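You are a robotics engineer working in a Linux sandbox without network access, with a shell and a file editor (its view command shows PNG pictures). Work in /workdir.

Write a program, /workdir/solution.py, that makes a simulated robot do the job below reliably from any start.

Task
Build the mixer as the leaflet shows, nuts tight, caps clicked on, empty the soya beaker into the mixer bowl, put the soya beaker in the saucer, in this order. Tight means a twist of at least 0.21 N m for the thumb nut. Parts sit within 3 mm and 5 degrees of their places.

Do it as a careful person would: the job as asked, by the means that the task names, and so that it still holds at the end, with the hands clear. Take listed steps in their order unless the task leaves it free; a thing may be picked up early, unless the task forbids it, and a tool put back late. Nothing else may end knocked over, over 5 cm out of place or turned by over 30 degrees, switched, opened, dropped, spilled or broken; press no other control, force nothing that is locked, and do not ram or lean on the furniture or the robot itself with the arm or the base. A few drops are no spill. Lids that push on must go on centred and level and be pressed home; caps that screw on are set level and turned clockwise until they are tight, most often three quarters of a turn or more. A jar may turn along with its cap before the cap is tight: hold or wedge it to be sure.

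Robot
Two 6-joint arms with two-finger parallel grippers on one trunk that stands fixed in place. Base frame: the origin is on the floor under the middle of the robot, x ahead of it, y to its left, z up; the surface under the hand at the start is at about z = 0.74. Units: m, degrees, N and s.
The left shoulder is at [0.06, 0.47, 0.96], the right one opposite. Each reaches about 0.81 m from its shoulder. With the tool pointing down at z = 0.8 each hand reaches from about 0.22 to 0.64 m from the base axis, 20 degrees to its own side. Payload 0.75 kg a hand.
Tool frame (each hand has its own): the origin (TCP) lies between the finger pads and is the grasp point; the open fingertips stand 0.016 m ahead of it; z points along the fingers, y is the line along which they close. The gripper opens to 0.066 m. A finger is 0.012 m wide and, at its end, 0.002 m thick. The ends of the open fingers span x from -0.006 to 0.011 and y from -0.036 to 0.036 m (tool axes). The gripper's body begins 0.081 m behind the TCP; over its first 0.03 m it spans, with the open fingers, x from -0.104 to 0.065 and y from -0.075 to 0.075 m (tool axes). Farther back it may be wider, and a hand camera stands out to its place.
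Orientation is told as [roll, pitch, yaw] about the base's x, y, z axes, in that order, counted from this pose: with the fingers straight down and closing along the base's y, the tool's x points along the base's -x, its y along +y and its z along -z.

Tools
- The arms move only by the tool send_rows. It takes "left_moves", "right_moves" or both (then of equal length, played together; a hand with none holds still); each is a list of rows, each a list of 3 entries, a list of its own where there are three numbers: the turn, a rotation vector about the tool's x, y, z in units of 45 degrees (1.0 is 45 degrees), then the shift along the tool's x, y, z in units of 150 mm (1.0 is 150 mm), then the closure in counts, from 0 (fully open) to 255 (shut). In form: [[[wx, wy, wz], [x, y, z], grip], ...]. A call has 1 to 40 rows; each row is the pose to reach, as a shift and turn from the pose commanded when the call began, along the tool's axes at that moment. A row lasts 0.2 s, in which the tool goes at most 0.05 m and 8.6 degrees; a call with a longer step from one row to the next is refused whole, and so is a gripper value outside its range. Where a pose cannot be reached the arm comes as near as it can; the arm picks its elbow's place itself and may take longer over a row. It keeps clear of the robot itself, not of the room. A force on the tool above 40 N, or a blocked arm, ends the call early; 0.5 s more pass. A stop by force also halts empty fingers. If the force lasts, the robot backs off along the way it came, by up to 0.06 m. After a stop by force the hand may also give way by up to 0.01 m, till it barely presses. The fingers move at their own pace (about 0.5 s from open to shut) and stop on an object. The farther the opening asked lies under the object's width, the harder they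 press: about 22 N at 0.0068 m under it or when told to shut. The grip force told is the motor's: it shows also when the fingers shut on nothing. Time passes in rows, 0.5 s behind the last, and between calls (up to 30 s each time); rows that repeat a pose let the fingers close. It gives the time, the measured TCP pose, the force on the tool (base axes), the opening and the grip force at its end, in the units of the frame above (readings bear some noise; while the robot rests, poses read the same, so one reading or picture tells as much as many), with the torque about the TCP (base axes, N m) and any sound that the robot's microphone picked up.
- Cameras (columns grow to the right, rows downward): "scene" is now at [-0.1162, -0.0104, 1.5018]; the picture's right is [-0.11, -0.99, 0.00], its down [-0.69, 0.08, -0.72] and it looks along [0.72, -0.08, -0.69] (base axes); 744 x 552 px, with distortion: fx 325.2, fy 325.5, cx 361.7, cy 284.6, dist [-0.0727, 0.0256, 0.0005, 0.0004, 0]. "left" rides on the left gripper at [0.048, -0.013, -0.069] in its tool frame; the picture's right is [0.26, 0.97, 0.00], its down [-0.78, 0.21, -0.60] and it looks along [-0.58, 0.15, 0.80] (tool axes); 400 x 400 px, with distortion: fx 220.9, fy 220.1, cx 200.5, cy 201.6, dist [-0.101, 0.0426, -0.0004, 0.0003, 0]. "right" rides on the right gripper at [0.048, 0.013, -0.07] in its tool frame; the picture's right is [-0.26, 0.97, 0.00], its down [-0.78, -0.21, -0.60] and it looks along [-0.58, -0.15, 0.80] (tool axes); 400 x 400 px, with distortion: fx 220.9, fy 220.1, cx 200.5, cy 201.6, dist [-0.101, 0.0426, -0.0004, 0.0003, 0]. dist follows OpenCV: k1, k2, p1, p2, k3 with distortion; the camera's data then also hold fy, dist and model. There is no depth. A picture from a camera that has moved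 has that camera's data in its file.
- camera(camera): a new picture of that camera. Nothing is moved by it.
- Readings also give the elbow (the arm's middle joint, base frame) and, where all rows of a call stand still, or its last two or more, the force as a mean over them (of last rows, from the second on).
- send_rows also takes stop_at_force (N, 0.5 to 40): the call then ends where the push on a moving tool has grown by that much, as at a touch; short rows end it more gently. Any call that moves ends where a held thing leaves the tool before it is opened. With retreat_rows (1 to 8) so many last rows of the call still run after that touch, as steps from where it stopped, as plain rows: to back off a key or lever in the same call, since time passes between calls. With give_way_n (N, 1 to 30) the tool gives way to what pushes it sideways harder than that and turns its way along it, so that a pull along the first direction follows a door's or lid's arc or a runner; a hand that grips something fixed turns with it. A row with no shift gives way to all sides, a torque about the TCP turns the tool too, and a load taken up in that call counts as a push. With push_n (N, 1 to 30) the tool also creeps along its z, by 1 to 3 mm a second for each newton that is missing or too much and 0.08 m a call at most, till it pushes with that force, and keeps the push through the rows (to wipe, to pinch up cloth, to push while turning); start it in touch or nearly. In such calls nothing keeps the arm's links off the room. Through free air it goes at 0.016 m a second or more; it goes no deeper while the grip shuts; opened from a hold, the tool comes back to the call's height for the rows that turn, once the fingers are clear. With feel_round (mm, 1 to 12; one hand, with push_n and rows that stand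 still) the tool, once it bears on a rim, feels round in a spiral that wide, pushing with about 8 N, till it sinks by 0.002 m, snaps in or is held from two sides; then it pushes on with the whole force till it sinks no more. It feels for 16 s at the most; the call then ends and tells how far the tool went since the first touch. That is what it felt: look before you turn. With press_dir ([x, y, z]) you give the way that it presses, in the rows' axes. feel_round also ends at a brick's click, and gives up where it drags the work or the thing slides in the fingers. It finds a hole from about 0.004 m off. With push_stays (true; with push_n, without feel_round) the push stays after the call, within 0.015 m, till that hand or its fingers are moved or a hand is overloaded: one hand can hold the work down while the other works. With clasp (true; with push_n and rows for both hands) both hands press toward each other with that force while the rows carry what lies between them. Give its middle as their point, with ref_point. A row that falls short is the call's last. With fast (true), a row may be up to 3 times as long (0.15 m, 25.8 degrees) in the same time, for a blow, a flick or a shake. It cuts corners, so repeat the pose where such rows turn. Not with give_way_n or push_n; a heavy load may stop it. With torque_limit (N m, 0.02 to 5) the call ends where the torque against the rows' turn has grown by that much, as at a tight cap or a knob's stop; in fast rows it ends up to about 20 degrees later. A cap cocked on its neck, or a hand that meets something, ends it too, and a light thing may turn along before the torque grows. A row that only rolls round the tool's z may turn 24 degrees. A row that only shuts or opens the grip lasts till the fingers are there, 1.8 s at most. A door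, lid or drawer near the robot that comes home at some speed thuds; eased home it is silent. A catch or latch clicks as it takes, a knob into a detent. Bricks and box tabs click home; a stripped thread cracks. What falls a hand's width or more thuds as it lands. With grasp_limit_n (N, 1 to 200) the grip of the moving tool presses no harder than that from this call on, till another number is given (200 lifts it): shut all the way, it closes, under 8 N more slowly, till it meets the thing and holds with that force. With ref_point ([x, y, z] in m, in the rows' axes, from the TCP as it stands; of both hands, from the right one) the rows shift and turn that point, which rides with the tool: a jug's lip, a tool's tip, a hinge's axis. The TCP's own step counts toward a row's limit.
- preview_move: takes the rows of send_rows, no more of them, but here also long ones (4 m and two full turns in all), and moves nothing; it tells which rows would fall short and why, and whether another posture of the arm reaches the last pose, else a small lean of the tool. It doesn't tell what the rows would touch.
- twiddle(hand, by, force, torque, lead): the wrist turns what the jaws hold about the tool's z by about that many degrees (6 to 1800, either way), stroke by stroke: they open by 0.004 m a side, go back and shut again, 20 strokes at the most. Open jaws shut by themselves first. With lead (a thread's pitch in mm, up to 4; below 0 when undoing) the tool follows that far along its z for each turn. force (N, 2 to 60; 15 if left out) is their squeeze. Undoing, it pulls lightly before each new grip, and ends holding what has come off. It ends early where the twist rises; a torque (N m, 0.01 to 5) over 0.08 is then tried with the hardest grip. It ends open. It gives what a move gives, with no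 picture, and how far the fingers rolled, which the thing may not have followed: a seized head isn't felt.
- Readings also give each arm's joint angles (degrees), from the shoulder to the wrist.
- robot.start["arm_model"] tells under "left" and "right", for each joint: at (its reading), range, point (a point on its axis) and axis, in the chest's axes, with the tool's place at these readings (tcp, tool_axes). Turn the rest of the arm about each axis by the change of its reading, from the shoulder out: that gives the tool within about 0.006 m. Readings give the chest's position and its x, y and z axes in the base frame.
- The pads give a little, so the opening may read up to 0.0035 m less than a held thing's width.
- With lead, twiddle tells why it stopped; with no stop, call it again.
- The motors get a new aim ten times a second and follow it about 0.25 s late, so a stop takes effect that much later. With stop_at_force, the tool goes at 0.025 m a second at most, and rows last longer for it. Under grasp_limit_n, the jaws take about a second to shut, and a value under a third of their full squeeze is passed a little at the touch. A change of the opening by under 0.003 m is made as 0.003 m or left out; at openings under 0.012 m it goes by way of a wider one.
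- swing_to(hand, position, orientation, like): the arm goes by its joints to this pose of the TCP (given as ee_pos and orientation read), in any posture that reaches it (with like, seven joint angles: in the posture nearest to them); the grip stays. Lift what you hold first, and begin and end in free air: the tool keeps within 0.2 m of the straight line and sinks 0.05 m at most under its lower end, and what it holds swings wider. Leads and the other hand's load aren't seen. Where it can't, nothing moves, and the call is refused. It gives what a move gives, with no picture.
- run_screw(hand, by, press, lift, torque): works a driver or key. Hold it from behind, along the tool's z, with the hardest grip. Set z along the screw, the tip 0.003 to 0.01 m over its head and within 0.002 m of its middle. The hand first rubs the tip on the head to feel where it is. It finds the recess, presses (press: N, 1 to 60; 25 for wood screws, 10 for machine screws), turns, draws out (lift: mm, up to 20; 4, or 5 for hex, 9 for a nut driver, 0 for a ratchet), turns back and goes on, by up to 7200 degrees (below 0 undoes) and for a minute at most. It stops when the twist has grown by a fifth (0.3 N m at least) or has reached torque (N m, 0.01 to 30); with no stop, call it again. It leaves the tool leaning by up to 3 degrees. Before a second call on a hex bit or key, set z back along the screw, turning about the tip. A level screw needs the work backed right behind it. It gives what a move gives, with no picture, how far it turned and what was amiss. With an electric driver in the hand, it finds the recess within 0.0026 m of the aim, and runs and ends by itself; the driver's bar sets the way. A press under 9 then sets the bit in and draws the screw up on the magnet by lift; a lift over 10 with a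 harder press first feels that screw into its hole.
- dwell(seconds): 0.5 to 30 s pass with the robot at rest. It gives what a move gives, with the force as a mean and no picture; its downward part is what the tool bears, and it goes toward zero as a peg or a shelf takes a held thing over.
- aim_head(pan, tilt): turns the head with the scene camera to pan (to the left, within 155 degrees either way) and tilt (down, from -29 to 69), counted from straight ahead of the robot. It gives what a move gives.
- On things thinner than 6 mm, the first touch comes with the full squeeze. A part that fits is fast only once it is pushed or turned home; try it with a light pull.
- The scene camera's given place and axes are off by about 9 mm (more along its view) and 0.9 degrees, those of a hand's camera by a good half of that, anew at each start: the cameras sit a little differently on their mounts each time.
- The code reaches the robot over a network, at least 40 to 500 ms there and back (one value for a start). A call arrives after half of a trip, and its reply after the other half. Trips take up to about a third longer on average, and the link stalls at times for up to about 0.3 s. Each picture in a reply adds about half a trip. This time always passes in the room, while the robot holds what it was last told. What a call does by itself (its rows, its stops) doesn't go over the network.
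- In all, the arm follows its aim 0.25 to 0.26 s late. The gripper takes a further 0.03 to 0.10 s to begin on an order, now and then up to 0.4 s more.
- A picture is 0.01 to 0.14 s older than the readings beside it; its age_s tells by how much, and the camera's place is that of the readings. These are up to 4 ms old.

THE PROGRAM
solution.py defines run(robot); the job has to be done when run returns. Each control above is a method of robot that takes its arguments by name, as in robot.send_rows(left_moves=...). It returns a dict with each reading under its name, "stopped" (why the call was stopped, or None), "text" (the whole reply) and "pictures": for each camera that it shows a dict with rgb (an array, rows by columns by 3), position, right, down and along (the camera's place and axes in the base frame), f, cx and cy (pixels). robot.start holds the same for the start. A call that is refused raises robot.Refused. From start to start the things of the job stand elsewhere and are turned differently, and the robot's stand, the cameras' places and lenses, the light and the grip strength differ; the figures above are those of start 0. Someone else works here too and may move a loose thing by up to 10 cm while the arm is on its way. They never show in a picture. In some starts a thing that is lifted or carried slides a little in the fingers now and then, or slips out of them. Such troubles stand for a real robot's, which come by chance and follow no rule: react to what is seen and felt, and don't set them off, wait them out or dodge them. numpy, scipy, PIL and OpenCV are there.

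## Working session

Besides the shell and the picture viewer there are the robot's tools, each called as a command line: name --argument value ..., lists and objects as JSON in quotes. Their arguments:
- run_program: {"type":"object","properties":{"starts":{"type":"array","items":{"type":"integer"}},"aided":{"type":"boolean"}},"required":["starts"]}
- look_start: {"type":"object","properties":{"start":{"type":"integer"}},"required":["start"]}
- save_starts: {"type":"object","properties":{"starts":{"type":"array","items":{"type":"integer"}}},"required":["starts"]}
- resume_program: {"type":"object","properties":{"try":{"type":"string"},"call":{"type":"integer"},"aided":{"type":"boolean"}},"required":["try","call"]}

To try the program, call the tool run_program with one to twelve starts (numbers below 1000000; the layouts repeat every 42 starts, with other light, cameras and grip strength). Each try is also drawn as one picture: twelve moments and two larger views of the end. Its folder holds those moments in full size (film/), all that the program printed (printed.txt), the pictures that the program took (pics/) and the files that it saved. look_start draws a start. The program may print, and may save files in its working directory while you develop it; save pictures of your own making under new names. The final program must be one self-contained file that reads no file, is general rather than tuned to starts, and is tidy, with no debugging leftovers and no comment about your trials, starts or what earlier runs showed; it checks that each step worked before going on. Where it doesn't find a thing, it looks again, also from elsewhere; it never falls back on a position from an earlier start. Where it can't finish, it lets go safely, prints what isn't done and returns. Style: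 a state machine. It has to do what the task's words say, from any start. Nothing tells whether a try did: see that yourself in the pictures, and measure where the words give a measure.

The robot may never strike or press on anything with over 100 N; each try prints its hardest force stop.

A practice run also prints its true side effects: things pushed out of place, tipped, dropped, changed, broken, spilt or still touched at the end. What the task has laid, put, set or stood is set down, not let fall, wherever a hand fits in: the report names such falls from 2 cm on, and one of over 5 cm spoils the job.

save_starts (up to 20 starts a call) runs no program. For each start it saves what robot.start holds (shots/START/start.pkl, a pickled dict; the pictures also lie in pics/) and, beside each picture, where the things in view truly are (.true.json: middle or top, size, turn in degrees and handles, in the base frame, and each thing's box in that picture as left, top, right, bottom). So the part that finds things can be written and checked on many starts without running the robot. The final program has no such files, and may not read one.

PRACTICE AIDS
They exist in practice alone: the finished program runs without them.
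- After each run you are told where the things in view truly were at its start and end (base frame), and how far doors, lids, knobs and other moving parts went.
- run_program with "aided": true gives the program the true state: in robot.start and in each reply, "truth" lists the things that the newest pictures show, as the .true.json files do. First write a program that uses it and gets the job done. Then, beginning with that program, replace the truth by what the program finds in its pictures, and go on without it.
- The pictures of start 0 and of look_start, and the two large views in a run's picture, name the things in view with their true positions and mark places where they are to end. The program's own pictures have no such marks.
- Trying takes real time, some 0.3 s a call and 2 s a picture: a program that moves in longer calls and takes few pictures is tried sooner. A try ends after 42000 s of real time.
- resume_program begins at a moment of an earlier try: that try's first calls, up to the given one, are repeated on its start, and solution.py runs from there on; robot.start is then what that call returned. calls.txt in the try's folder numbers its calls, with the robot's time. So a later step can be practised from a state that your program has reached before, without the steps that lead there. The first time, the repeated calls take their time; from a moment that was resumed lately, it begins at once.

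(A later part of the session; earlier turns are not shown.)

```bash
cd /workdir && cat src/d_parts.py src/f_arm.py
```

```text
# ---------------------------------------------------------------------------
# The shapes of the hand and of the things of the job (millimetres)
# ---------------------------------------------------------------------------

POST_X, POST_TOP, PLATE_TOP, CRANK_PIN_X = 125, 137, 12, 70
QUARTERS = [rot_z(k * np.pi / 2) for k in range(4)]


def add_fingers(shape, gap_mm):
    """Both fingers in the tool frame; only the edges near the tips are exact."""
    tip = [(9.0, 0, 16), (-0.9, 0, 16), (9.0, 1.7, 16), (-0.9, 1.7, 16)]
    waist = [(16.8, 4.9, -30), (-17.2, 4.5, -30), (18.1, 22.1, -30), (-13, 22.1, -30)]
    knuckle = [(x, y, z) for x, z in ((17.5, -34), (23, -39), (25, -47), (23, -56), (16, -66), (-8, -40))
               for y in (0.1 * (16 - z), 42)]
    root = [(x, y, z) for x, z in ((16, -28), (-16.5, -28), (-28, -56), (-28, -85), (16, -85))
            for y in (0.1 * (16 - z), 21)]
    for side in (1, -1):
        for points, material in ((tip + waist, "black"), (knuckle, None), (root, None)):
            shape.hull([(x, side * (y + gap_mm / 2), z) for x, y, z in points], material)
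    return shape


def finger_shape(gap):
    return add_fingers(Shape(0.5), gap / MM).finish()


@functools.cache
def hand_shape(gap_mm):
    """The fingers, and with some margin the camera, the gripper's body and the wrist."""
    shape = add_fingers(Shape(8.0), gap_mm)
    shape.box((30, 72), (-40, 40), (-110, -60), None)
    shape.box((-108, 70), (-80, 80), (-135, -76), None)
    shape.box((-55, 55), (-55, 55), (-240, -130), None)
    return shape.finish()


def stand_shape():
    shape = Shape(1.5).box((-145, 145), (-75, 75), (2.2, 12.5), "green", bevel=2.0)
    ring = [(62.7, 11.5), (62.7, 17.5), (58, 17.5), (53.5, 12.5), (0, 12.5)]
    shape.turned(ring, "green", creases=(1, 2, 3), solid=False)
    for x in (-POST_X, POST_X):
        shape.disc(3.9, PLATE_TOP, POST_TOP, "steel", chamfer=(1, 2), x=x)
    return shape.finish()


def bowl_shape():
    wall = [(0, 0), (55.5, 0), (69, 18), (77.7, 36), (83.2, 54), (88, 72.5), (0, 72.5)]
    shape = Shape(1.5).turned(wall, "steel", creases=(5,), hollow=True).hole(86.4, 72.5, "steel")
    shape.turned([(66, 16), (58.5, 6), (0, 6)], "steel", creases=(1,), solid=False)
    return shape.turned([(3.6, 6), (3.6, 16), (2.6, 20), (0, 20)], "steel", solid=False).finish()


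def paddle_shape():
    shape = Shape(0.8).disc(11, 0, 30.5, "white", chamfer=(1, 1))
    blade = np.array([(x, y, z) for y in (-1.45, 1.45) for x, z in ((5, 1), (49, 1), (57, 23.7), (5, 23.7))])
    for R in QUARTERS:
        shape.hull(blade @ R.T, "white")
    shape.disc(6, 30, 106, "steel", chamfer=(1, 1))
    shape.box((-4.1, 4.1), (-4.1, 4.1), (105.5, 122), "steel", creases=True)
    return shape.disc(3.3, 121.5, 133, "steel", chamfer=(1, 2)).finish()


def sleeve_shape():
    return Shape(1.0).disc(9.8, 0, 95, "black").hole(4.4, 95, "black").hole(4.4, 0, "black", -1).finish()


def bridge_shape():
    shape = Shape(1.0).box((-POST_X, POST_X), (-14, 14), (0, 10), "green")
    shape.disc(20.9, 0, 10, "green").hole(10.6, 10, "green")
    for x in (-POST_X, POST_X):
        shape.disc(14, 0, 10, "green", x=x).hole(4.5, 10, "green", x=x)
    return shape.finish()


def bush_shape():
    shape = Shape(0.7).disc(9.9, 0, 10.5, "white", bevel=1.0).disc(15, 10, 20, "white", bevel=0.7, creases=(2,))
    return shape.hole(6.4, 20, "white").hole(6.4, 0, "white", -1).finish()


def nut_shape():
    shape = Shape(0.7).disc(13.7, 0, 14, "brass", bevel=1.5)
    return shape.hole(4.1, 14, "brass").hole(4.1, 0, "brass", -1).finish()


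def crank_shape():
    shape = Shape(0.8).box((-12, 12), (-12, 12), (0, 12), "steel", creases=True, bevel=0.3)
    shape.box((11, 79), (-7.8, 7.8), (0, 11.7), "steel", creases=True, bevel=1.0)
    shape.disc(3.7, 11.5, 34, "steel", chamfer=(1, 2.5), x=CRANK_PIN_X)
    return shape.square_hole(4.5, 12, "steel").finish()


def cap_shape(radius, height, material):
    return Shape(0.6).disc(radius, 0, height, material, chamfer=(2, 2)).hole(3.4, 0, material, -1).finish()


def beaker_shape():
    return Shape(1.0).turned([(0, 0), (23.7, 0), (27.9, 85), (0, 85)], "orange", creases=(2,), hollow=True).finish()


def saucer_shape():
    a = np.linspace(0, np.pi / 2, 5)
    corner = np.vstack([np.column_stack([23.4 + r * np.cos(a), 23.4 + r * np.sin(a), z + 0 * a])
                        for r, z in ((21.3, 0), (24, 11.5))])
    return Shape(1.0).hull(np.vstack([corner @ R.T for R in QUARTERS]), "blue").finish()


def board_shape():
    return Shape(1.5).box((-105, 105), (-55, 55), (0.5, 8), "wood").finish()


def leaflet_shape():
    wedge = [(x, y, z) for x, z in ((-90, 0), (100, 0), (45, 266)) for y in (-200, 200)]
    return Shape(3.0).hull(wedge, "white").finish()


# ---------------------------------------------------------------------------
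# What is known of each kind of thing
# ---------------------------------------------------------------------------

# A place to pinch: the point and the closing line on the thing, the width there, how far
# ahead of the TCP the point is to lie, and the leans of the tool about the closing line.
Pinch = namedtuple("Pinch", "point closing width depth leans")
ALL_ROUND = range(0, 360, 15)
ANY_LEAN = (0, -15, 15, -30, 30, -45, 45)


def pinches(point, width, depth, headings=ALL_ROUND, leans=ANY_LEAN):
    return [Pinch(np.array(point) * MM, rot_z(h * DEG)[:, 0], width * MM, depth * MM, leans) for h in headings]


def rim_pinches():
    """One finger inside the bowl's slanting wall and one outside."""
    return [Pinch(R @ [83 * MM, 0, 57 * MM], R @ unit([18.5, 0, -5]) * side, 2 * MM, 6 * MM, (0, -20, 20))
            for R in (rot_z(h * DEG) for h in ALL_ROUND) for side in (1, -1)]


class Kind:
    """period: the turn about its z after which it looks the same (0 if it is round)."""

    def __init__(self, shape, material, period, pinches=(), topples=False):
        self.shape, self.material, self.period, self.pinches = shape, material, period * DEG, pinches
        self.rests = [np.eye(3)] + [rot_y(np.pi / 2), rot_y(np.pi)] * topples

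    def alike(self, T):
        """The poses in which it looks the same as at T."""
        return [T @ pose(rot_z(a)) for a in np.arange(0, 2 * np.pi - 0.01, self.period or 15 * DEG)]


KINDS = {
    "stand": Kind(stand_shape(), "green", 180),
    "board": Kind(board_shape(), "wood", 180),
    "leaflet": Kind(leaflet_shape(), "white", 360),
    "saucer": Kind(saucer_shape(), "blue", 90),
    "bowl": Kind(bowl_shape(), "steel", 0, rim_pinches()),
    "beaker": Kind(beaker_shape(), "orange", 0, pinches((0, 0, 68), 54.5, 4)),
    "bridge": Kind(bridge_shape(), "green", 180,
                   pinches((0, 0, 5), 42, 13, (90, 270, 75, 105, 255, 285, 62, 118, 242, 298), (0, -12, 12, -24, 24))),
    "sleeve": Kind(sleeve_shape(), "black", 0, pinches((0, 0, 78), 19.6, 2) + pinches((0, 0, 62), 19.6, 2), True),
    "paddle": Kind(paddle_shape(), "white", 90, pinches((0, 0, 96), 12, 2)),
    "crank": Kind(crank_shape(), "steel", 360,
                  pinches((0, 0, 7), 24, 12, (90, 270)) + pinches((24, 0, 7), 15.6, 12, (90, 270))),
    "bush": Kind(bush_shape(), "white", 0, pinches((0, 0, 15.5), 30, 12), True),
    "nut": Kind(nut_shape(), "brass", 0, pinches((0, 0, 7), 27.5, 12) + pinches((0, 0, 9), 27.5, 12, leans=ANY_LEAN[3:]), True),
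    "crank cap": Kind(cap_shape(10.6, 38, "red"), "red", 0, pinches((0, 0, 24), 21.2, 10), True),
    "shaft cap": Kind(cap_shape(9, 16, "black"), "black", 0, pinches((0, 0, 9), 18, 11), True),
}
# ---------------------------------------------------------------------------
# The arms: kinematics, and moves that allow for the joints' play
# ---------------------------------------------------------------------------

class Setback(Exception):
    """A step did not work as meant; the state machine decides how to go on."""


def orientation_matrix(roll_pitch_yaw):
    return Rotation.from_euler("xyz", roll_pitch_yaw, degrees=True).as_matrix() @ TOOL_DOWN


def raised(T, height):
    return T + np.outer([0, 0, height, 0], [0, 0, 0, 1])


def within(miss, allowed):
    return norm(miss[:2]) < allowed[0] and (np.abs(miss) < allowed).all()


class Arm:
    UPPER, CRANKED, FOREARM, HAND = 0.30585, 11.227 * DEG, 0.3, 0.1998
    LOWEST = np.radians([-120, -95, 14, -150, 18, -168])
    HIGHEST = np.radians([120, 66, 165, 150, 120, 168])
    EASY = np.radians([[-90, -60, 50, -60, 45, -110], [90, 50, 140, 60, 110, 110], [30, 20, 20, 60, 20, 50]])
    OFFSETS = np.radians([1.0, 0.4, 0.5, 2.6, 2.0, 2.6])
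    WANDER = np.radians([0.04, 0.04, 0.06, 0.08, 0.08, 0.08])
    SCATTER = np.radians([0.09, 0.13, 0.18, 0.13, 0.16, 0.13])
    LEARNABLE = np.radians([[0.8, 1.8, 3.0, 2.0, 2.0, 1.5], [0.1, 0.5, 0.3, 0.12, 0.15, 0.12]]).T
    OPENING = 0.066

    def __init__(self, robot, estimator, side):
        self.robot, self.estimator, self.side = robot, estimator, side
        self.sign = 1 if side == "right" else -1
        self.shoulder = np.array([0.06, -0.47 * self.sign, 0.96])
        self.errors = np.zeros(15)
        self.index = estimator.enrol(self, np.diag(np.r_[self.OFFSETS, self.WANDER, 0.005, 0.005, 0.001] ** 2))
        self.q = None
        self.read(robot.start)
        self.command = self.q.copy()
        self.learnt, self.doubt = np.zeros((6, 2)), np.tile(np.diag([25.0, 0.5]), (6, 1, 1))
        self.grip, self.held = 0, None

    # Kinematics. Joint vectors are readings; poses are true ones, as far as the filter knows.

    def chain(self, q):
        """The nominal tool pose, and each joint's axis and a point on it."""
        turret = rot_z(q[0])
        elbow = self.shoulder + (turret @ rot_y(q[1] + self.CRANKED))[:, 2] * self.UPPER
        forearm = turret @ rot_y(q[1] + q[2])
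        wrist = elbow + forearm[:, 2] * self.FOREARM
        rolled = forearm @ rot_z(q[3])
        R = rolled @ rot_y(q[4]) @ rot_z(q[5])
        axes = np.array([UP, turret[:, 1], turret[:, 1], forearm[:, 2], rolled[:, 1], R[:, 2]])
        points = np.array([self.shoulder, self.shoulder, elbow, wrist, wrist, wrist])
        return pose(R, wrist + R[:, 2] * self.HAND), axes, points

    def inverse(self, T):
        """The nominal joint angles for a tool pose, or for an array of them."""
        w = T[..., :3, 3] - T[..., :3, 2] * self.HAND - self.shoulder
        a, b, d = self.UPPER, self.FOREARM, np.linalg.norm(w, axis=-1)
        lift = np.arccos(np.clip((a * a + d * d - b * b) / (2 * a * d), -1, 1))
        bend = np.arccos(np.clip((d * d - a * a - b * b) / (2 * a * b), -1, 1))
        q1, q2 = np.arctan2(w[..., 1], w[..., 0]), np.arccos(w[..., 2] / d) - lift - self.CRANKED
        q3 = bend + self.CRANKED
        c1, s1, c, s = (f(angle)[..., None] for angle in (q1, q2 + q3) for f in (np.cos, np.sin))
        outward, y = c1 * T[..., 0, :3] + s1 * T[..., 1, :3], c1 * T[..., 1, :3] - s1 * T[..., 0, :3]
        x, z = c * outward - s * T[..., 2, :3], s * outward + c * T[..., 2, :3]
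        return np.stack([q1, q2, q3, np.arctan2(y[..., 2], x[..., 2]), np.arccos(np.clip(z[..., 2], -1, 1)),
                         np.arctan2(z[..., 1], -z[..., 0])], -1)

    def shift(self, step):
        self.errors += step

    def tool_at(self, q):
        T = self.chain(q + self.errors[:6] + self.errors[6:12])[0]
        T[:3, 3] += self.errors[12:]
        return T

    @property
    def pose(self):
        return self.tool_at(self.q)

    def locate(self):
        _, axes, points = self.chain(self.q + self.errors[:6])
        twists = np.vstack([cross(points + self.errors[12:], axes).T, axes.T])
        J = self.estimator.locate()[1]
        J[:, self.index] = np.hstack([twists, twists, np.eye(6, 3)])
        return self.pose, J

    def readings_for(self, T):
        return self.inverse(T - pose(np.eye(3), self.errors[12:]) + np.eye(4)) - self.errors[:6] - self.errors[6:12]

    def solve(self, T, margin=0.0):
        """The readings at which the tool truly is at T, or None if it can't get there."""
        q = self.readings_for(T)
        return q if (q > self.LOWEST + margin).all() and (q < self.HIGHEST - margin).all() else None

    def strain(self, T):
        """How awkward tool poses are for the arm; infinite where they are out of reach."""
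        q = self.readings_for(T)
        beyond = np.maximum(0, np.maximum(self.EASY[0] - q, q - self.EASY[1])) / self.EASY[2]
        reached = ((q > self.LOWEST + 4 * DEG) & (q < self.HIGHEST - 4 * DEG)).all(-1)
        return np.where(reached, (beyond ** 2).sum(-1), np.inf)

    # Readings

    def note(self, T):
        """Takes in a read tool pose; the part of the arm's error that wanders fades with travel."""
        q = self.inverse(T)
        if self.q is not None:
            keep = np.exp(-norm(q - self.q) / (40 * DEG) - 0.01)
            wander = slice(self.index.start + 6, self.index.start + 12)
            self.errors[6:12] *= keep
            self.estimator.replace(wander, keep * np.eye(len(self.estimator.P))[wander])
            self.estimator.P[wander, wander] += (1 - keep ** 2) * np.diag(self.WANDER ** 2)
        self.q = q

    def read(self, reply):
        side = self.side
        self.read_pose = pose(orientation_matrix(reply[side + "_orientation"]), reply[side + "_ee_pos"])
        self.gap, self.force = reply[side + "_finger_gap"], np.array(reply[side + "_ft_force"])
        self.twist = self.read_pose[:3, 2] @ reply[side + "_ft_torque"]
        self.note(self.read_pose)
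        return reply

    # Moves

    def play(self, q):
        """The middle and half the width of the band, counted from the command, in which the readings rest."""
        T, axes, points = self.chain(q)
        moment = 9 * (points[3] + T[:3, 2] * 0.085 - points)
        moment[1:3] += 7.75 * (points[2] - points[1:3]) + 4 * (points[3] - points[1:3])
        load = (cross(moment, -UP) * axes).sum(1)
        sag = [0, 0.25, 0.4, 0, 0, 0] + load * [0, 0.14, 0, 0.45, 0.3, 0]
        half = [0.14, 0.5, 0.42, 0.15, 0.18, 0.15] + load * [0, 0.08, 0, 0, 0, 0]
        return sag * DEG + self.learnt[:, 0], half * DEG + self.learnt[:, 1]

    def learn_play(self, miss, sense, travel):
        """A small Kalman filter for each joint. The band's middle changes with the posture."""
        keep = np.exp(-travel / 0.25 - 0.002)
        self.doubt[:, 0, 0] += (1 - keep ** 2) * (25 - self.doubt[:, 0, 0])
        self.doubt[:, [0, 1], [1, 0]] *= keep
        dragged = (sense == 0) & (np.abs(miss) > 0.15 * DEG)
        sense = np.where(dragged, np.sign(miss), sense)
        h = np.column_stack([np.abs(sense), -sense])
        Ph = np.einsum("jab,jb->ja", self.doubt, h)
        gain = Ph / (1 + (h * Ph).sum(1, keepdims=True))
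        self.doubt -= gain[:, :, None] * Ph[:, None]
        self.learnt = np.clip(self.learnt + gain * miss[:, None], -self.LEARNABLE, self.LEARNABLE)

    def commands_along(self, path):
        """Commands that make the readings follow path, where that ends, and which way each joint went last."""
        commands, last, sense = [], self.q, np.zeros(6)
        for q in path:
            moving = np.abs(q - last) > 0.02 * DEG
            sense = np.where(moving, np.sign(q - last), sense)
            sag, half = self.play(q)
            if not commands:
                commands.append(last - sag + sense * half)
            last = np.where(moving, q, last)
            commands.append(last - sag + sense * half)
        return commands, last, sense

    def rows_for(self, commands):
        """Splits the commands into steps that a row may take."""
        steps, last = [], self.command
        for q in commands:
            count, load = 0, 1.0
            while load >= 1:
                count = int(max(count, 1) * load - 1e-9) + 1
                part = [last + (q - last) * k / count for k in range(count + 1)]
                tools = [self.chain(p)[0] for p in part]
                gaps = [pose_gap(a, b) for a, b in zip(tools, tools[1:])]
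                turn = 8.3 * DEG if (q != last)[:5].any() else 23 * DEG
                load = max(max(norm(gap[:3]) / 0.048, norm(gap[3:]) / turn) for gap in gaps)
            steps += part[1:]
            last = q
        return steps

    def send(self, commands, **options):
        """Plays joint commands; returns the last reply."""
        steps = self.rows_for(commands)
        while True:
            batch, steps = steps[:40], steps[40:]
            back = inv(self.chain(self.command)[0])
            rows = [[list(rot_log(D[:3, :3]) / (45 * DEG)), list(D[:3, 3] / 0.15), self.grip]
                    for D in (back @ self.chain(q)[0] for q in batch)]
            reply = self.read(self.robot.send_rows(**{self.side + "_moves": rows}, **options))
            self.command = batch[-1]
            self.stopped = reply["stopped"] or next((key for key in reply if "out of reach" in key), None)
            if self.stopped:
                self.command = self.q.copy()
            if self.stopped or not steps:
                return reply

    def follow(self, path, rest=3, contact=False, **options):
        """Moves along a path of readings and ends with the motors at ease. Free moves teach it the play."""
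        travel = 0.4 * norm((path[-1] - self.q)[:5])
        if travel > 0.1:
            self.learnt[:, 0] *= 0.3
        commands, end, sense = self.commands_along(path)
        reply = self.send(commands + commands[-1:] * rest + [end - self.play(end)[0]], **options)
        self.learn_play(*((0 * end, 0 * sense) if self.stopped or contact else (self.q - end, sense)), travel)
        return reply

    def relax(self):
        return self.send([self.q - self.play(self.q)[0]])

    def straight(self, goal, step=0.02, start=None):
        """Readings along the straight way to goal, or None."""
        start = self.pose if start is None else start
        gap = pose_gap(goal, start)
        count = int(max(norm(gap[:3]), norm(gap[3:]) * 0.2) / step) + 1
        path = [self.solve(nudged(start, gap * (k + 1) / count), -2 * DEG) for k in range(count)]
        if any(q is None for q in path):
            return None
        return path if np.abs(np.diff([self.readings_for(start)] + path, axis=0)).max() < 30 * DEG else None

    def move(self, goal, step=0.02, **options):
        path = self.straight(goal, step)
        if path is None:
            raise Setback("a straight move is out of reach")
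        return self.follow(path, **options)

    def levers(self, point):
        """How a point of the tool shifts, and how the tool turns, with each joint."""
        T, axes, points = self.chain(self.q + self.errors[:6])
        return np.vstack([cross(axes, apply(T, point) - points).T, axes.T])

    def miss(self, goal, point):
        return np.r_[apply(goal, point) - apply(self.pose, point), pose_gap(goal, self.pose)[3:]]

    def trim(self, miss, levers, allowed):
        """The change of readings that best makes up for a miss. Each joint that moves adds scatter."""
        miss, J = miss / allowed, levers / allowed[:, None]
        best = miss @ miss, np.zeros(6)
        for choice in range(1, 64):
            free, dq = [j for j in range(6) if choice >> j & 1], np.zeros(6)
            dq[free] = np.linalg.lstsq(J[:, free], miss, rcond=1e-3)[0]
            cost = norm(J @ dq - miss) ** 2 + 0.5 * norm((J * self.SCATTER)[:, free]) ** 2
            if cost < best[0]:
                best = cost, dq
        return best[1]

    def settle(self, goal, point=(0, 0, 0), across=MM, along=2 * MM, lean=DEG, tries=5, hover=0.0):
        """Brings a point of the tool to its place in goal, or to where a dip by hover will take it there."""
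        allowed = np.array([across, across, along, lean, lean, lean])
        for _ in range(tries):
            miss, levers = self.miss(goal, point), self.levers(point)
            if hover:
                shear = np.eye(6)
                shear[:2, 2] = -levers[:2, 1] / levers[2, 1]
                miss, levers = shear @ miss + np.eye(6)[2] * hover, shear @ levers
            dq = self.trim(miss, levers, allowed)
            if within(miss, allowed) or not dq.any():
                break
            self.follow([self.q + dq])
            if self.stopped:
                break

    def dip(self, point, depth):
        """Lowers a point of the tool by the shoulder alone, which bears lightly on whatever stops it."""
        step = -np.eye(6)[1] * depth / self.levers(point)[2, 1]
        self.follow([self.q + step / 2, self.q + step], 4, depth > 0)

    def set_grip(self, gap, rows=1, **options):
        self.grip = int(np.clip(round(255 * (1 - gap / self.OPENING)), 0, 255))
        return self.send([self.command] * rows, **options)

    def swing(self, T):
        """A long move through free air that also puts the command at a known place."""
        angles = Rotation.from_matrix(T[:3, :3] @ TOOL_DOWN).as_euler("xyz", degrees=True)
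        self.read(self.robot.swing_to(hand=self.side, position=list(T[:3, 3]), orientation=list(angles)))
        self.command = self.inverse(T)
```

```bash
cd /workdir && cat src/g_sight.py src/h_world.py src/i_hand.py
```

```text
# ---------------------------------------------------------------------------
# Cameras, and what their pictures tell the filter
# ---------------------------------------------------------------------------

def in_work_area(points):
    x, y = points[..., 0], points[..., 1]
    return (x > 0.2) & (x < 0.86) & (y > -0.74) & (y < 0.5)


class Camera(Frame):
    def __init__(self, robot, estimator, name, arm=None):
        self.robot, self.name, self.arm = robot, name, arm
        given = Picture(robot.camera(camera=name)["pictures"][name]).given_pose
        self.given_mount = inv(arm.read_pose) @ given if arm else given
        lateral, axial, turn = (3.5, 7.0, 0.4) if arm else (6.0, 11.0, 0.6)
        axes = np.kron(np.eye(2), self.given_mount[:3, :3])
        covariance = axes @ variances([lateral, lateral, axial], turn) @ axes.T
        super().__init__(estimator, arm or estimator, self.given_mount, covariance)
        self.table_colours = []

    def pose_for(self, picture):
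        return self.arm.tool_at(picture.q) @ self.local if self.arm else self.local

    def on_plane(self, picture, pixels, height):
        """Where the pixels' rays meet a level plane; far outside the room if they don't."""
        T = self.pose_for(picture)
        rays = picture.rays(pixels) @ T[:3, :3].T
        return T[:3, 3] + rays * ((height - T[2, 3]) / np.minimum(rays[:, 2:], -1e-6))

    def shoot(self):
        picture = Picture(self.robot.camera(camera=self.name)["pictures"][self.name])
        picture.camera = self
        if self.arm:
            self.arm.note(picture.given_pose @ inv(self.given_mount))
            picture.q = self.arm.q
            self.cover_fingers(picture)
        self.balance(picture)
        return picture

    def cover_fingers(self, picture):
        v, u = np.mgrid[0.5:picture.height:2, 0.5:picture.width:2]
        far = apply(self.local, picture.rays(np.column_stack([u.ravel(), v.ravel()])))
        mask = finger_shape(self.arm.gap).hides(self.local[:3, 3], far, 0.0).reshape(u.shape)
        mask = cv2.resize(mask.astype(np.uint8), (picture.width, picture.height), interpolation=cv2.INTER_NEAREST)
        picture.covered = cv2.dilate(mask, cv2.getStructuringElement(cv2.MORPH_ELLIPSE, (7, 7)))

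    def balance(self, picture):
        """Takes the table's colour as the commonest one in the work area, checked against earlier pictures."""
        pixels = np.mgrid[4:picture.width:4, 4:picture.height:4].reshape(2, -1).T
        pixels = pixels[in_work_area(self.on_plane(picture, pixels, TABLE_Z)) & picture.shows(pixels)]
        logs = np.log(picture.rgb[pixels[:, 1], pixels[:, 0]] + 2)
        logs = logs[logs.mean(1) > np.log(35)]
        guess = np.median(self.table_colours or logs, axis=0)
        for _ in range(3):
            alike = logs[(np.abs(np.diff(logs - guess, axis=1)).max(1) < 0.09)]
            if len(alike) < 300:
                break
            guess = np.median(alike, axis=0)
        else:
            self.table_colours.append(guess)
        picture.balance(np.exp((guess + np.median(self.table_colours or [guess], axis=0)) / 2))

    def calibrate(self, picture):
        """Fixes the camera's mount by where the fingers show."""
        covered, picture.covered = picture.covered, np.zeros_like(picture.covered)
        T, A = relative(self.arm, self)
        fit = Fit(picture, finger_shape(self.arm.gap), T, self.estimator.spread(A) + variances(0.3, 0.05))
        picture.covered, picture.cache = covered, {}
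        if fit.support > 0.7:
            self.estimator.correct(A, fit.information, fit.pull + fit.information @ pose_gap(fit.pose, T))
            self.cover_fingers(picture)
        return fit.support > 0.7


class Thing(Frame):
    """A thing of the job. It lies about (its parent is the base), is held, or sits in the mixer."""

    def __init__(self, world, name):
        super().__init__(world.estimator, world.estimator, np.eye(4), np.zeros((6, 6)))
        self.world, self.name, self.known, self.missed = world, name, False, 0

    @property
    def kind(self):
        return KINDS[self.name]

    @property
    def shape(self):
        return self.kind.shape

    @property
    def loose(self):
        return self.parent is self.estimator

    @property
    def held(self):
        return isinstance(self.parent, Arm)

    @property
    def middle(self):
        return apply(self.pose, self.shape.centre)

    def slack(self):
        """How it may have shifted unnoticed, in its parent's axes."""
        if self.loose:
            return variances([1.5, 1.5, 0.1], [0.05, 0.05, 1.0])
        if not self.held:
            return variances([0.5, 0.5, 1.0], [0.3, 0.3, 1.0])
        A = np.eye(6)
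        A[:3, 3:] = skew([0, 0, 8 * MM] - self.local[:3, 3])
        slide = np.r_[self.parent.pose[2, :3] * [1, 0, 1], 0, 0, 0] * 1.5 * MM
        return A @ variances([0.5, 0.2, 0.5], [0.6, 1.3, 0.6]) @ A.T + np.outer(slide, slide)


def blockers_for(thing, things, viewpoint):
    """The other things that may stand in the way of seeing thing, in the camera's frame."""
    back = inv(viewpoint)
    target = apply(back, thing.middle)
    blockers = []
    for other in things:
        if other is not thing and other.known:
            T = back @ other.pose
            centre = apply(T, other.shape.centre)
            along = np.clip(centre @ target / (target @ target), 0, 1)
            if norm(centre - along * target) < other.shape.radius + thing.shape.radius:
                blockers.append((other.shape, T, 0.8 * MM))
    return blockers


def observe(picture, thing, things, wanted=True):
    """Fits a thing in a fresh picture and tells the filter. Returns True, False, or None if out of view."""
    camera, estimator = picture.camera, thing.estimator
    T, A = relative(thing, camera)
    slack = A[:, thing.index] @ thing.slack() @ A[:, thing.index].T
    blockers = blockers_for(thing, things, camera.pose)
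    fit = Fit(picture, thing.shape, T, estimator.spread(A) + slack, blockers)
    if fit.length < 25:
        return None
    for seed in range(1, 5):
        if wanted and fit.support < 0.7:
            wide = Fit(picture, thing.shape, T, estimator.spread(A) + 4 * seed * slack, blockers, seed)
            fit = wide if wide.support > fit.support + 0.08 and wide.length > 0.7 * fit.length else fit
    if fit.support < 0.45 or fit.surprise > 5:
        thing.missed += 1
        return False
    H = fit.information
    pull = fit.pull + H @ pose_gap(fit.pose, T)
    for share in (0.3 if thing.held else 0.002, 1, 4, 12):
        thing.loosen(thing.slack() * share)
        if pull @ np.linalg.pinv(H + H @ estimator.spread(A) @ H, rcond=1e-10) @ pull < 25:
            break
    estimator.correct(A, H, pull)
    thing.missed = 0
    return True
# ---------------------------------------------------------------------------
# The table and what stands on it
# ---------------------------------------------------------------------------

class Obstacles:
    FAR = 0.03

    def __init__(self, things, wall):
        self.wall = wall
        self.clouds = [(thing.middle, thing.shape.radius, apply(thing.pose, thing.shape.cloud)) for thing in things]

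    def clearance(self, shape, T):
        """How near a shape at T comes to the table, the wall at its right or any of the things."""
        centre, back, low = apply(T, shape.centre), inv(T), apply(T, shape.corners).min(0)
        least = min(self.FAR, low[2] - TABLE_Z, low[1] - self.wall)
        for middle, radius, cloud in self.clouds:
            if norm(middle - centre) < radius + shape.radius + least:
                least = shape.distance(apply(back, cloud), least)
        return least


class World:
    def __init__(self):
        self.estimator = Estimator()
        self.things = [Thing(self, name) for name in [*KINDS, "sleeve", "nut"]]

    def all(self, name):
        return [thing for thing in self.things if thing.name == name]

    def __getitem__(self, name):
        return self.all(name)[0]

    def obstacles(self, *but):
        return Obstacles([thing for thing in self.things if thing.known and not thing.held and thing not in but],
                         self.right_edge - 0.035)

    def floor_at(self, point):
        """The height on which a thing would rest there."""
        for name in ("board", "stand"):
            base = self[name]
            if base.known and (np.abs(apply(inv(base.pose), point)[:2]) < base.shape.corners.max(0)[:2]).all():
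                return TABLE_Z + {"board": 8, "stand": PLATE_TOP}[name] * MM
        return TABLE_Z


def resting_pose(shape, R, xy, floor):
    """The pose in which a shape, turned by R, rests on the floor with its middle over xy."""
    return pose(R, np.r_[xy - (R @ shape.centre)[:2], floor - min(0, (shape.corners @ R[2]).min())])
# ---------------------------------------------------------------------------
# The hands: looking, travelling, taking hold and letting go
# ---------------------------------------------------------------------------

PAD_X = 1.5 * MM


def backed(T, distance):
    return T @ pose(p=(0, 0, -distance))


def grasps(kind, T):
    """The ways to pinch a thing that lies at T: the tool's pose in its frame, the pinch and the lean."""
    upright = T[:3, :3]
    if not kind.period and abs(T[2, 2]) < 0.99:
        upright = upright @ rot_z(heading(T[2, :2]))
    for pinch in kind.pinches:
        y = upright @ pinch.closing
        if abs(y[2] - pinch.closing[2]) < 0.12:
            down = unit(y * y[2] - UP)
            for lean in pinch.leans:
                z = down * np.cos(lean * DEG) + cross(y, down) * np.sin(lean * DEG)
                R = np.column_stack([cross(y, z), y, z])
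                yield inv(T) @ pose(R, T[:3, 3] + upright @ pinch.point - R @ [PAD_X, 0, pinch.depth]), pinch, lean


class Hand(Arm):
    def __init__(self, robot, world, side):
        super().__init__(robot, world.estimator, side)
        self.world = world
        self.home = pose(TOOL_DOWN, [0.33, -0.42 * self.sign, 1.08])

    def wake(self):
        """Moves out of the scene camera's view, and finds out how the hand's camera is mounted."""
        self.swing(self.home)
        self.read(self.robot.dwell(seconds=1))
        self.camera = Camera(self.robot, self.estimator, self.side, self)
        for gap in (0.066, 0.03, 0.066):
            self.set_grip(gap, 2)
            self.camera.calibrate(self.camera.shoot())

    # Looking

    def look(self, *wanted, others=3):
        """Takes a picture and fits the wanted things in it, and the largest others. True if all wanted showed."""
        picture = self.camera.shoot()
        back, sizes = inv(self.camera.pose), {}
        for thing in self.world.things:
            if thing.known and thing not in wanted and not thing.held:
                points = apply(back @ thing.pose, thing.shape.edges[::12, :3])
                shown = (points[:, 2] > 0.03) & picture.shows(picture.project(points))
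                sizes[thing] = shown.mean() * np.sqrt(thing.shape.radius) / norm(apply(back, thing.middle)) ** 2
        largest = [thing for thing in sorted(sizes, key=sizes.get, reverse=True)[:others] if sizes[thing] > 0.3]
        seen = {thing: observe(picture, thing, self.world.things, thing in wanted) for thing in [*largest, *wanted]}
        self.picture = picture
        return all(seen[thing] for thing in wanted)

    def view_cost(self, T):
        """Grows as the camera sees the fingertips more from the side than from above."""
        sight = T[..., 2, :3] @ unit([-0.048, 0, 0.08])
        return (np.maximum(0, np.arccos(np.clip(-sight, -1, 1)) - 35 * DEG) / (25 * DEG)) ** 2

    # Travelling

    def clearance(self, obstacles, T, gap=None, load=True):
        shape = hand_shape(round((self.gap if gap is None else gap) / MM))
        least = obstacles.clearance(shape, T)
        if T[0, 3] < 0.42 and T[2, 3] < 1.0:
            x, y, z = apply(self.chain(self.readings_for(T))[0], shape.cloud).T
            ahead_of_trunk = np.minimum(x - 0.178, np.hypot(x - 0.06, np.abs(y) - 0.47) - 0.195)
            least = min(least, np.maximum(ahead_of_trunk, z - 0.84).min())
        if self.held and load:
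            least = min(least, obstacles.clearance(self.held.shape, T @ self.held.local))
        return least

    def keeps_clear(self, obstacles, path, margin):
        return all(self.clearance(obstacles, self.tool_at(q)) > margin for q in path)

    def way_up(self, obstacles, T, height):
        """Readings from T up to a height with room to spare; drawn in toward the shoulder if need be."""
        start = self.readings_for(T)
        margin = min(5 * MM, self.clearance(obstacles, T) - MM)
        inward = unit((self.shoulder - T[:3, 3]) * [1, 1, 0])
        for pull in (0, 0.02, 0.05, 0.09, 0.15):
            top = pose(T[:3, :3], T[:3, 3] + UP * max(0, height - T[2, 3]) + inward * pull)
            path = self.straight(top, start=T)
            if path and self.clearance(obstacles, top) > 0.022 and self.keeps_clear(obstacles, path, margin):
                return [start] + path
        return None

    def way_across(self, a, b):
        """By the joints; straight when the hand carries a vessel that has to stay level."""
        if self.held and self.held.name in ("bowl", "beaker"):
            return self.straight(self.tool_at(b), start=self.tool_at(a))
        count = int(np.abs((b - a) * [0.6, 0.6, 0.5, 0.25, 0.25, 0.15]).max() / 0.02) + 1
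        return [a + (b - a) * (k + 1) / count for k in range(count)]

    def route(self, goal, start=None):
        """Legs of readings that lead clear of everything to goal, or None."""
        start = self.pose if start is None else start
        obstacles = self.world.obstacles()
        gap = pose_gap(goal, start)
        if norm(gap[:3]) + 0.15 * norm(gap[3:]) < 0.09:
            path = self.straight(goal, 0.012, start)
            margin = min(8 * MM, self.clearance(obstacles, start) - MM, self.clearance(obstacles, goal) - MM)
            if path and self.keeps_clear(obstacles, path, margin):
                return [path]
        for height in np.arange(min(start[2, 3], goal[2, 3]), 1.16, 0.025):
            up = self.way_up(obstacles, start, height)
            down = up and self.way_up(obstacles, goal, height)
            across = down and self.way_across(up[-1], down[-1])
            if across and self.keeps_clear(obstacles, across, 0.02):
                return [up[1:], across, down[-2::-1]]
        return None

    def travel(self, goal):
        legs = self.route(goal) if self.solve(goal) is not None else None
        if legs is None:
            raise Setback("no clear way for the %s hand" % self.side)
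        stride = 1 if self.held and self.held.name == "beaker" else 2
        self.follow([q for leg in legs for q in leg[stride - 1:-1:stride] + leg[-1:] * 2])
        self.check()

    def check(self):
        """Raises a setback if the last move was cut short or the load is gone."""
        if self.held and self.gap < self.held_gap - max(3 * MM, 0.2 * self.held_gap):
            thing, self.held = self.held, None
            thing.attach(self.estimator)
            thing.known = False
            raise Setback("the %s slipped out of the fingers" % thing.name)
        if self.stopped:
            raise Setback("the %s arm was stopped: %s" % (self.side, self.stopped))

    # Taking hold and letting go

    def access(self, thing, T, pinch):
        """The opening, the way back and the least clearance with which the tool can come in to T, or None."""
        around, everything = self.world.obstacles(thing), self.world.obstacles()
        for extra in (20 * MM, 13 * MM, 8 * MM):
            opening = min(self.OPENING, pinch.width + extra)
            least = self.clearance(around, T, opening, False)
            if least < 0.8 * MM:
                continue
            for distance in (0.02, 0.04, 0.06, 0.08, 0.1):
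                above = backed(T, distance)
                if self.solve(above) is None or self.clearance(around, above, opening, False) < 3 * MM:
                    break
                if distance > 0.03 and self.clearance(everything, above, opening, False) > min(12 * MM, extra / 2):
                    return opening, distance, least
        return None

    def take(self, thing, grasp, pinch):
        """Closes the fingers on the thing, and tells the filter where that leaves it in the hand."""
        self.set_grip(0, 2)
        if abs(self.gap - pinch.width) > 4.5 * MM:
            raise Setback("the fingers did not close on the %s as meant" % thing.name)
        local = inv(self.pose) @ thing.pose
        R = inv(grasp)[:3, :3]
        if not thing.kind.period and not pinch.closing[2]:
            R = rot_between(R[:, 2], local[:3, 2] * [1, 0, 1]) @ R
        point = apply(grasp, [PAD_X, 0, pinch.depth])
        held = pose(R, apply(local, point) * [1, 0, 1] - R @ point)
        A = np.eye(6)
        A[:3, 3:] = skew(R @ point)
        thing.reset(self, held, A @ variances([1.5, 0.5, 1.5], [1.5, 2.5, 1.5]) @ A.T)
        self.held, self.held_gap = thing, self.gap

    def release(self, opening):
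        thing, self.held = self.held, None
        if thing:
            thing.attach(self.estimator)
        self.set_grip(opening, 2)
```

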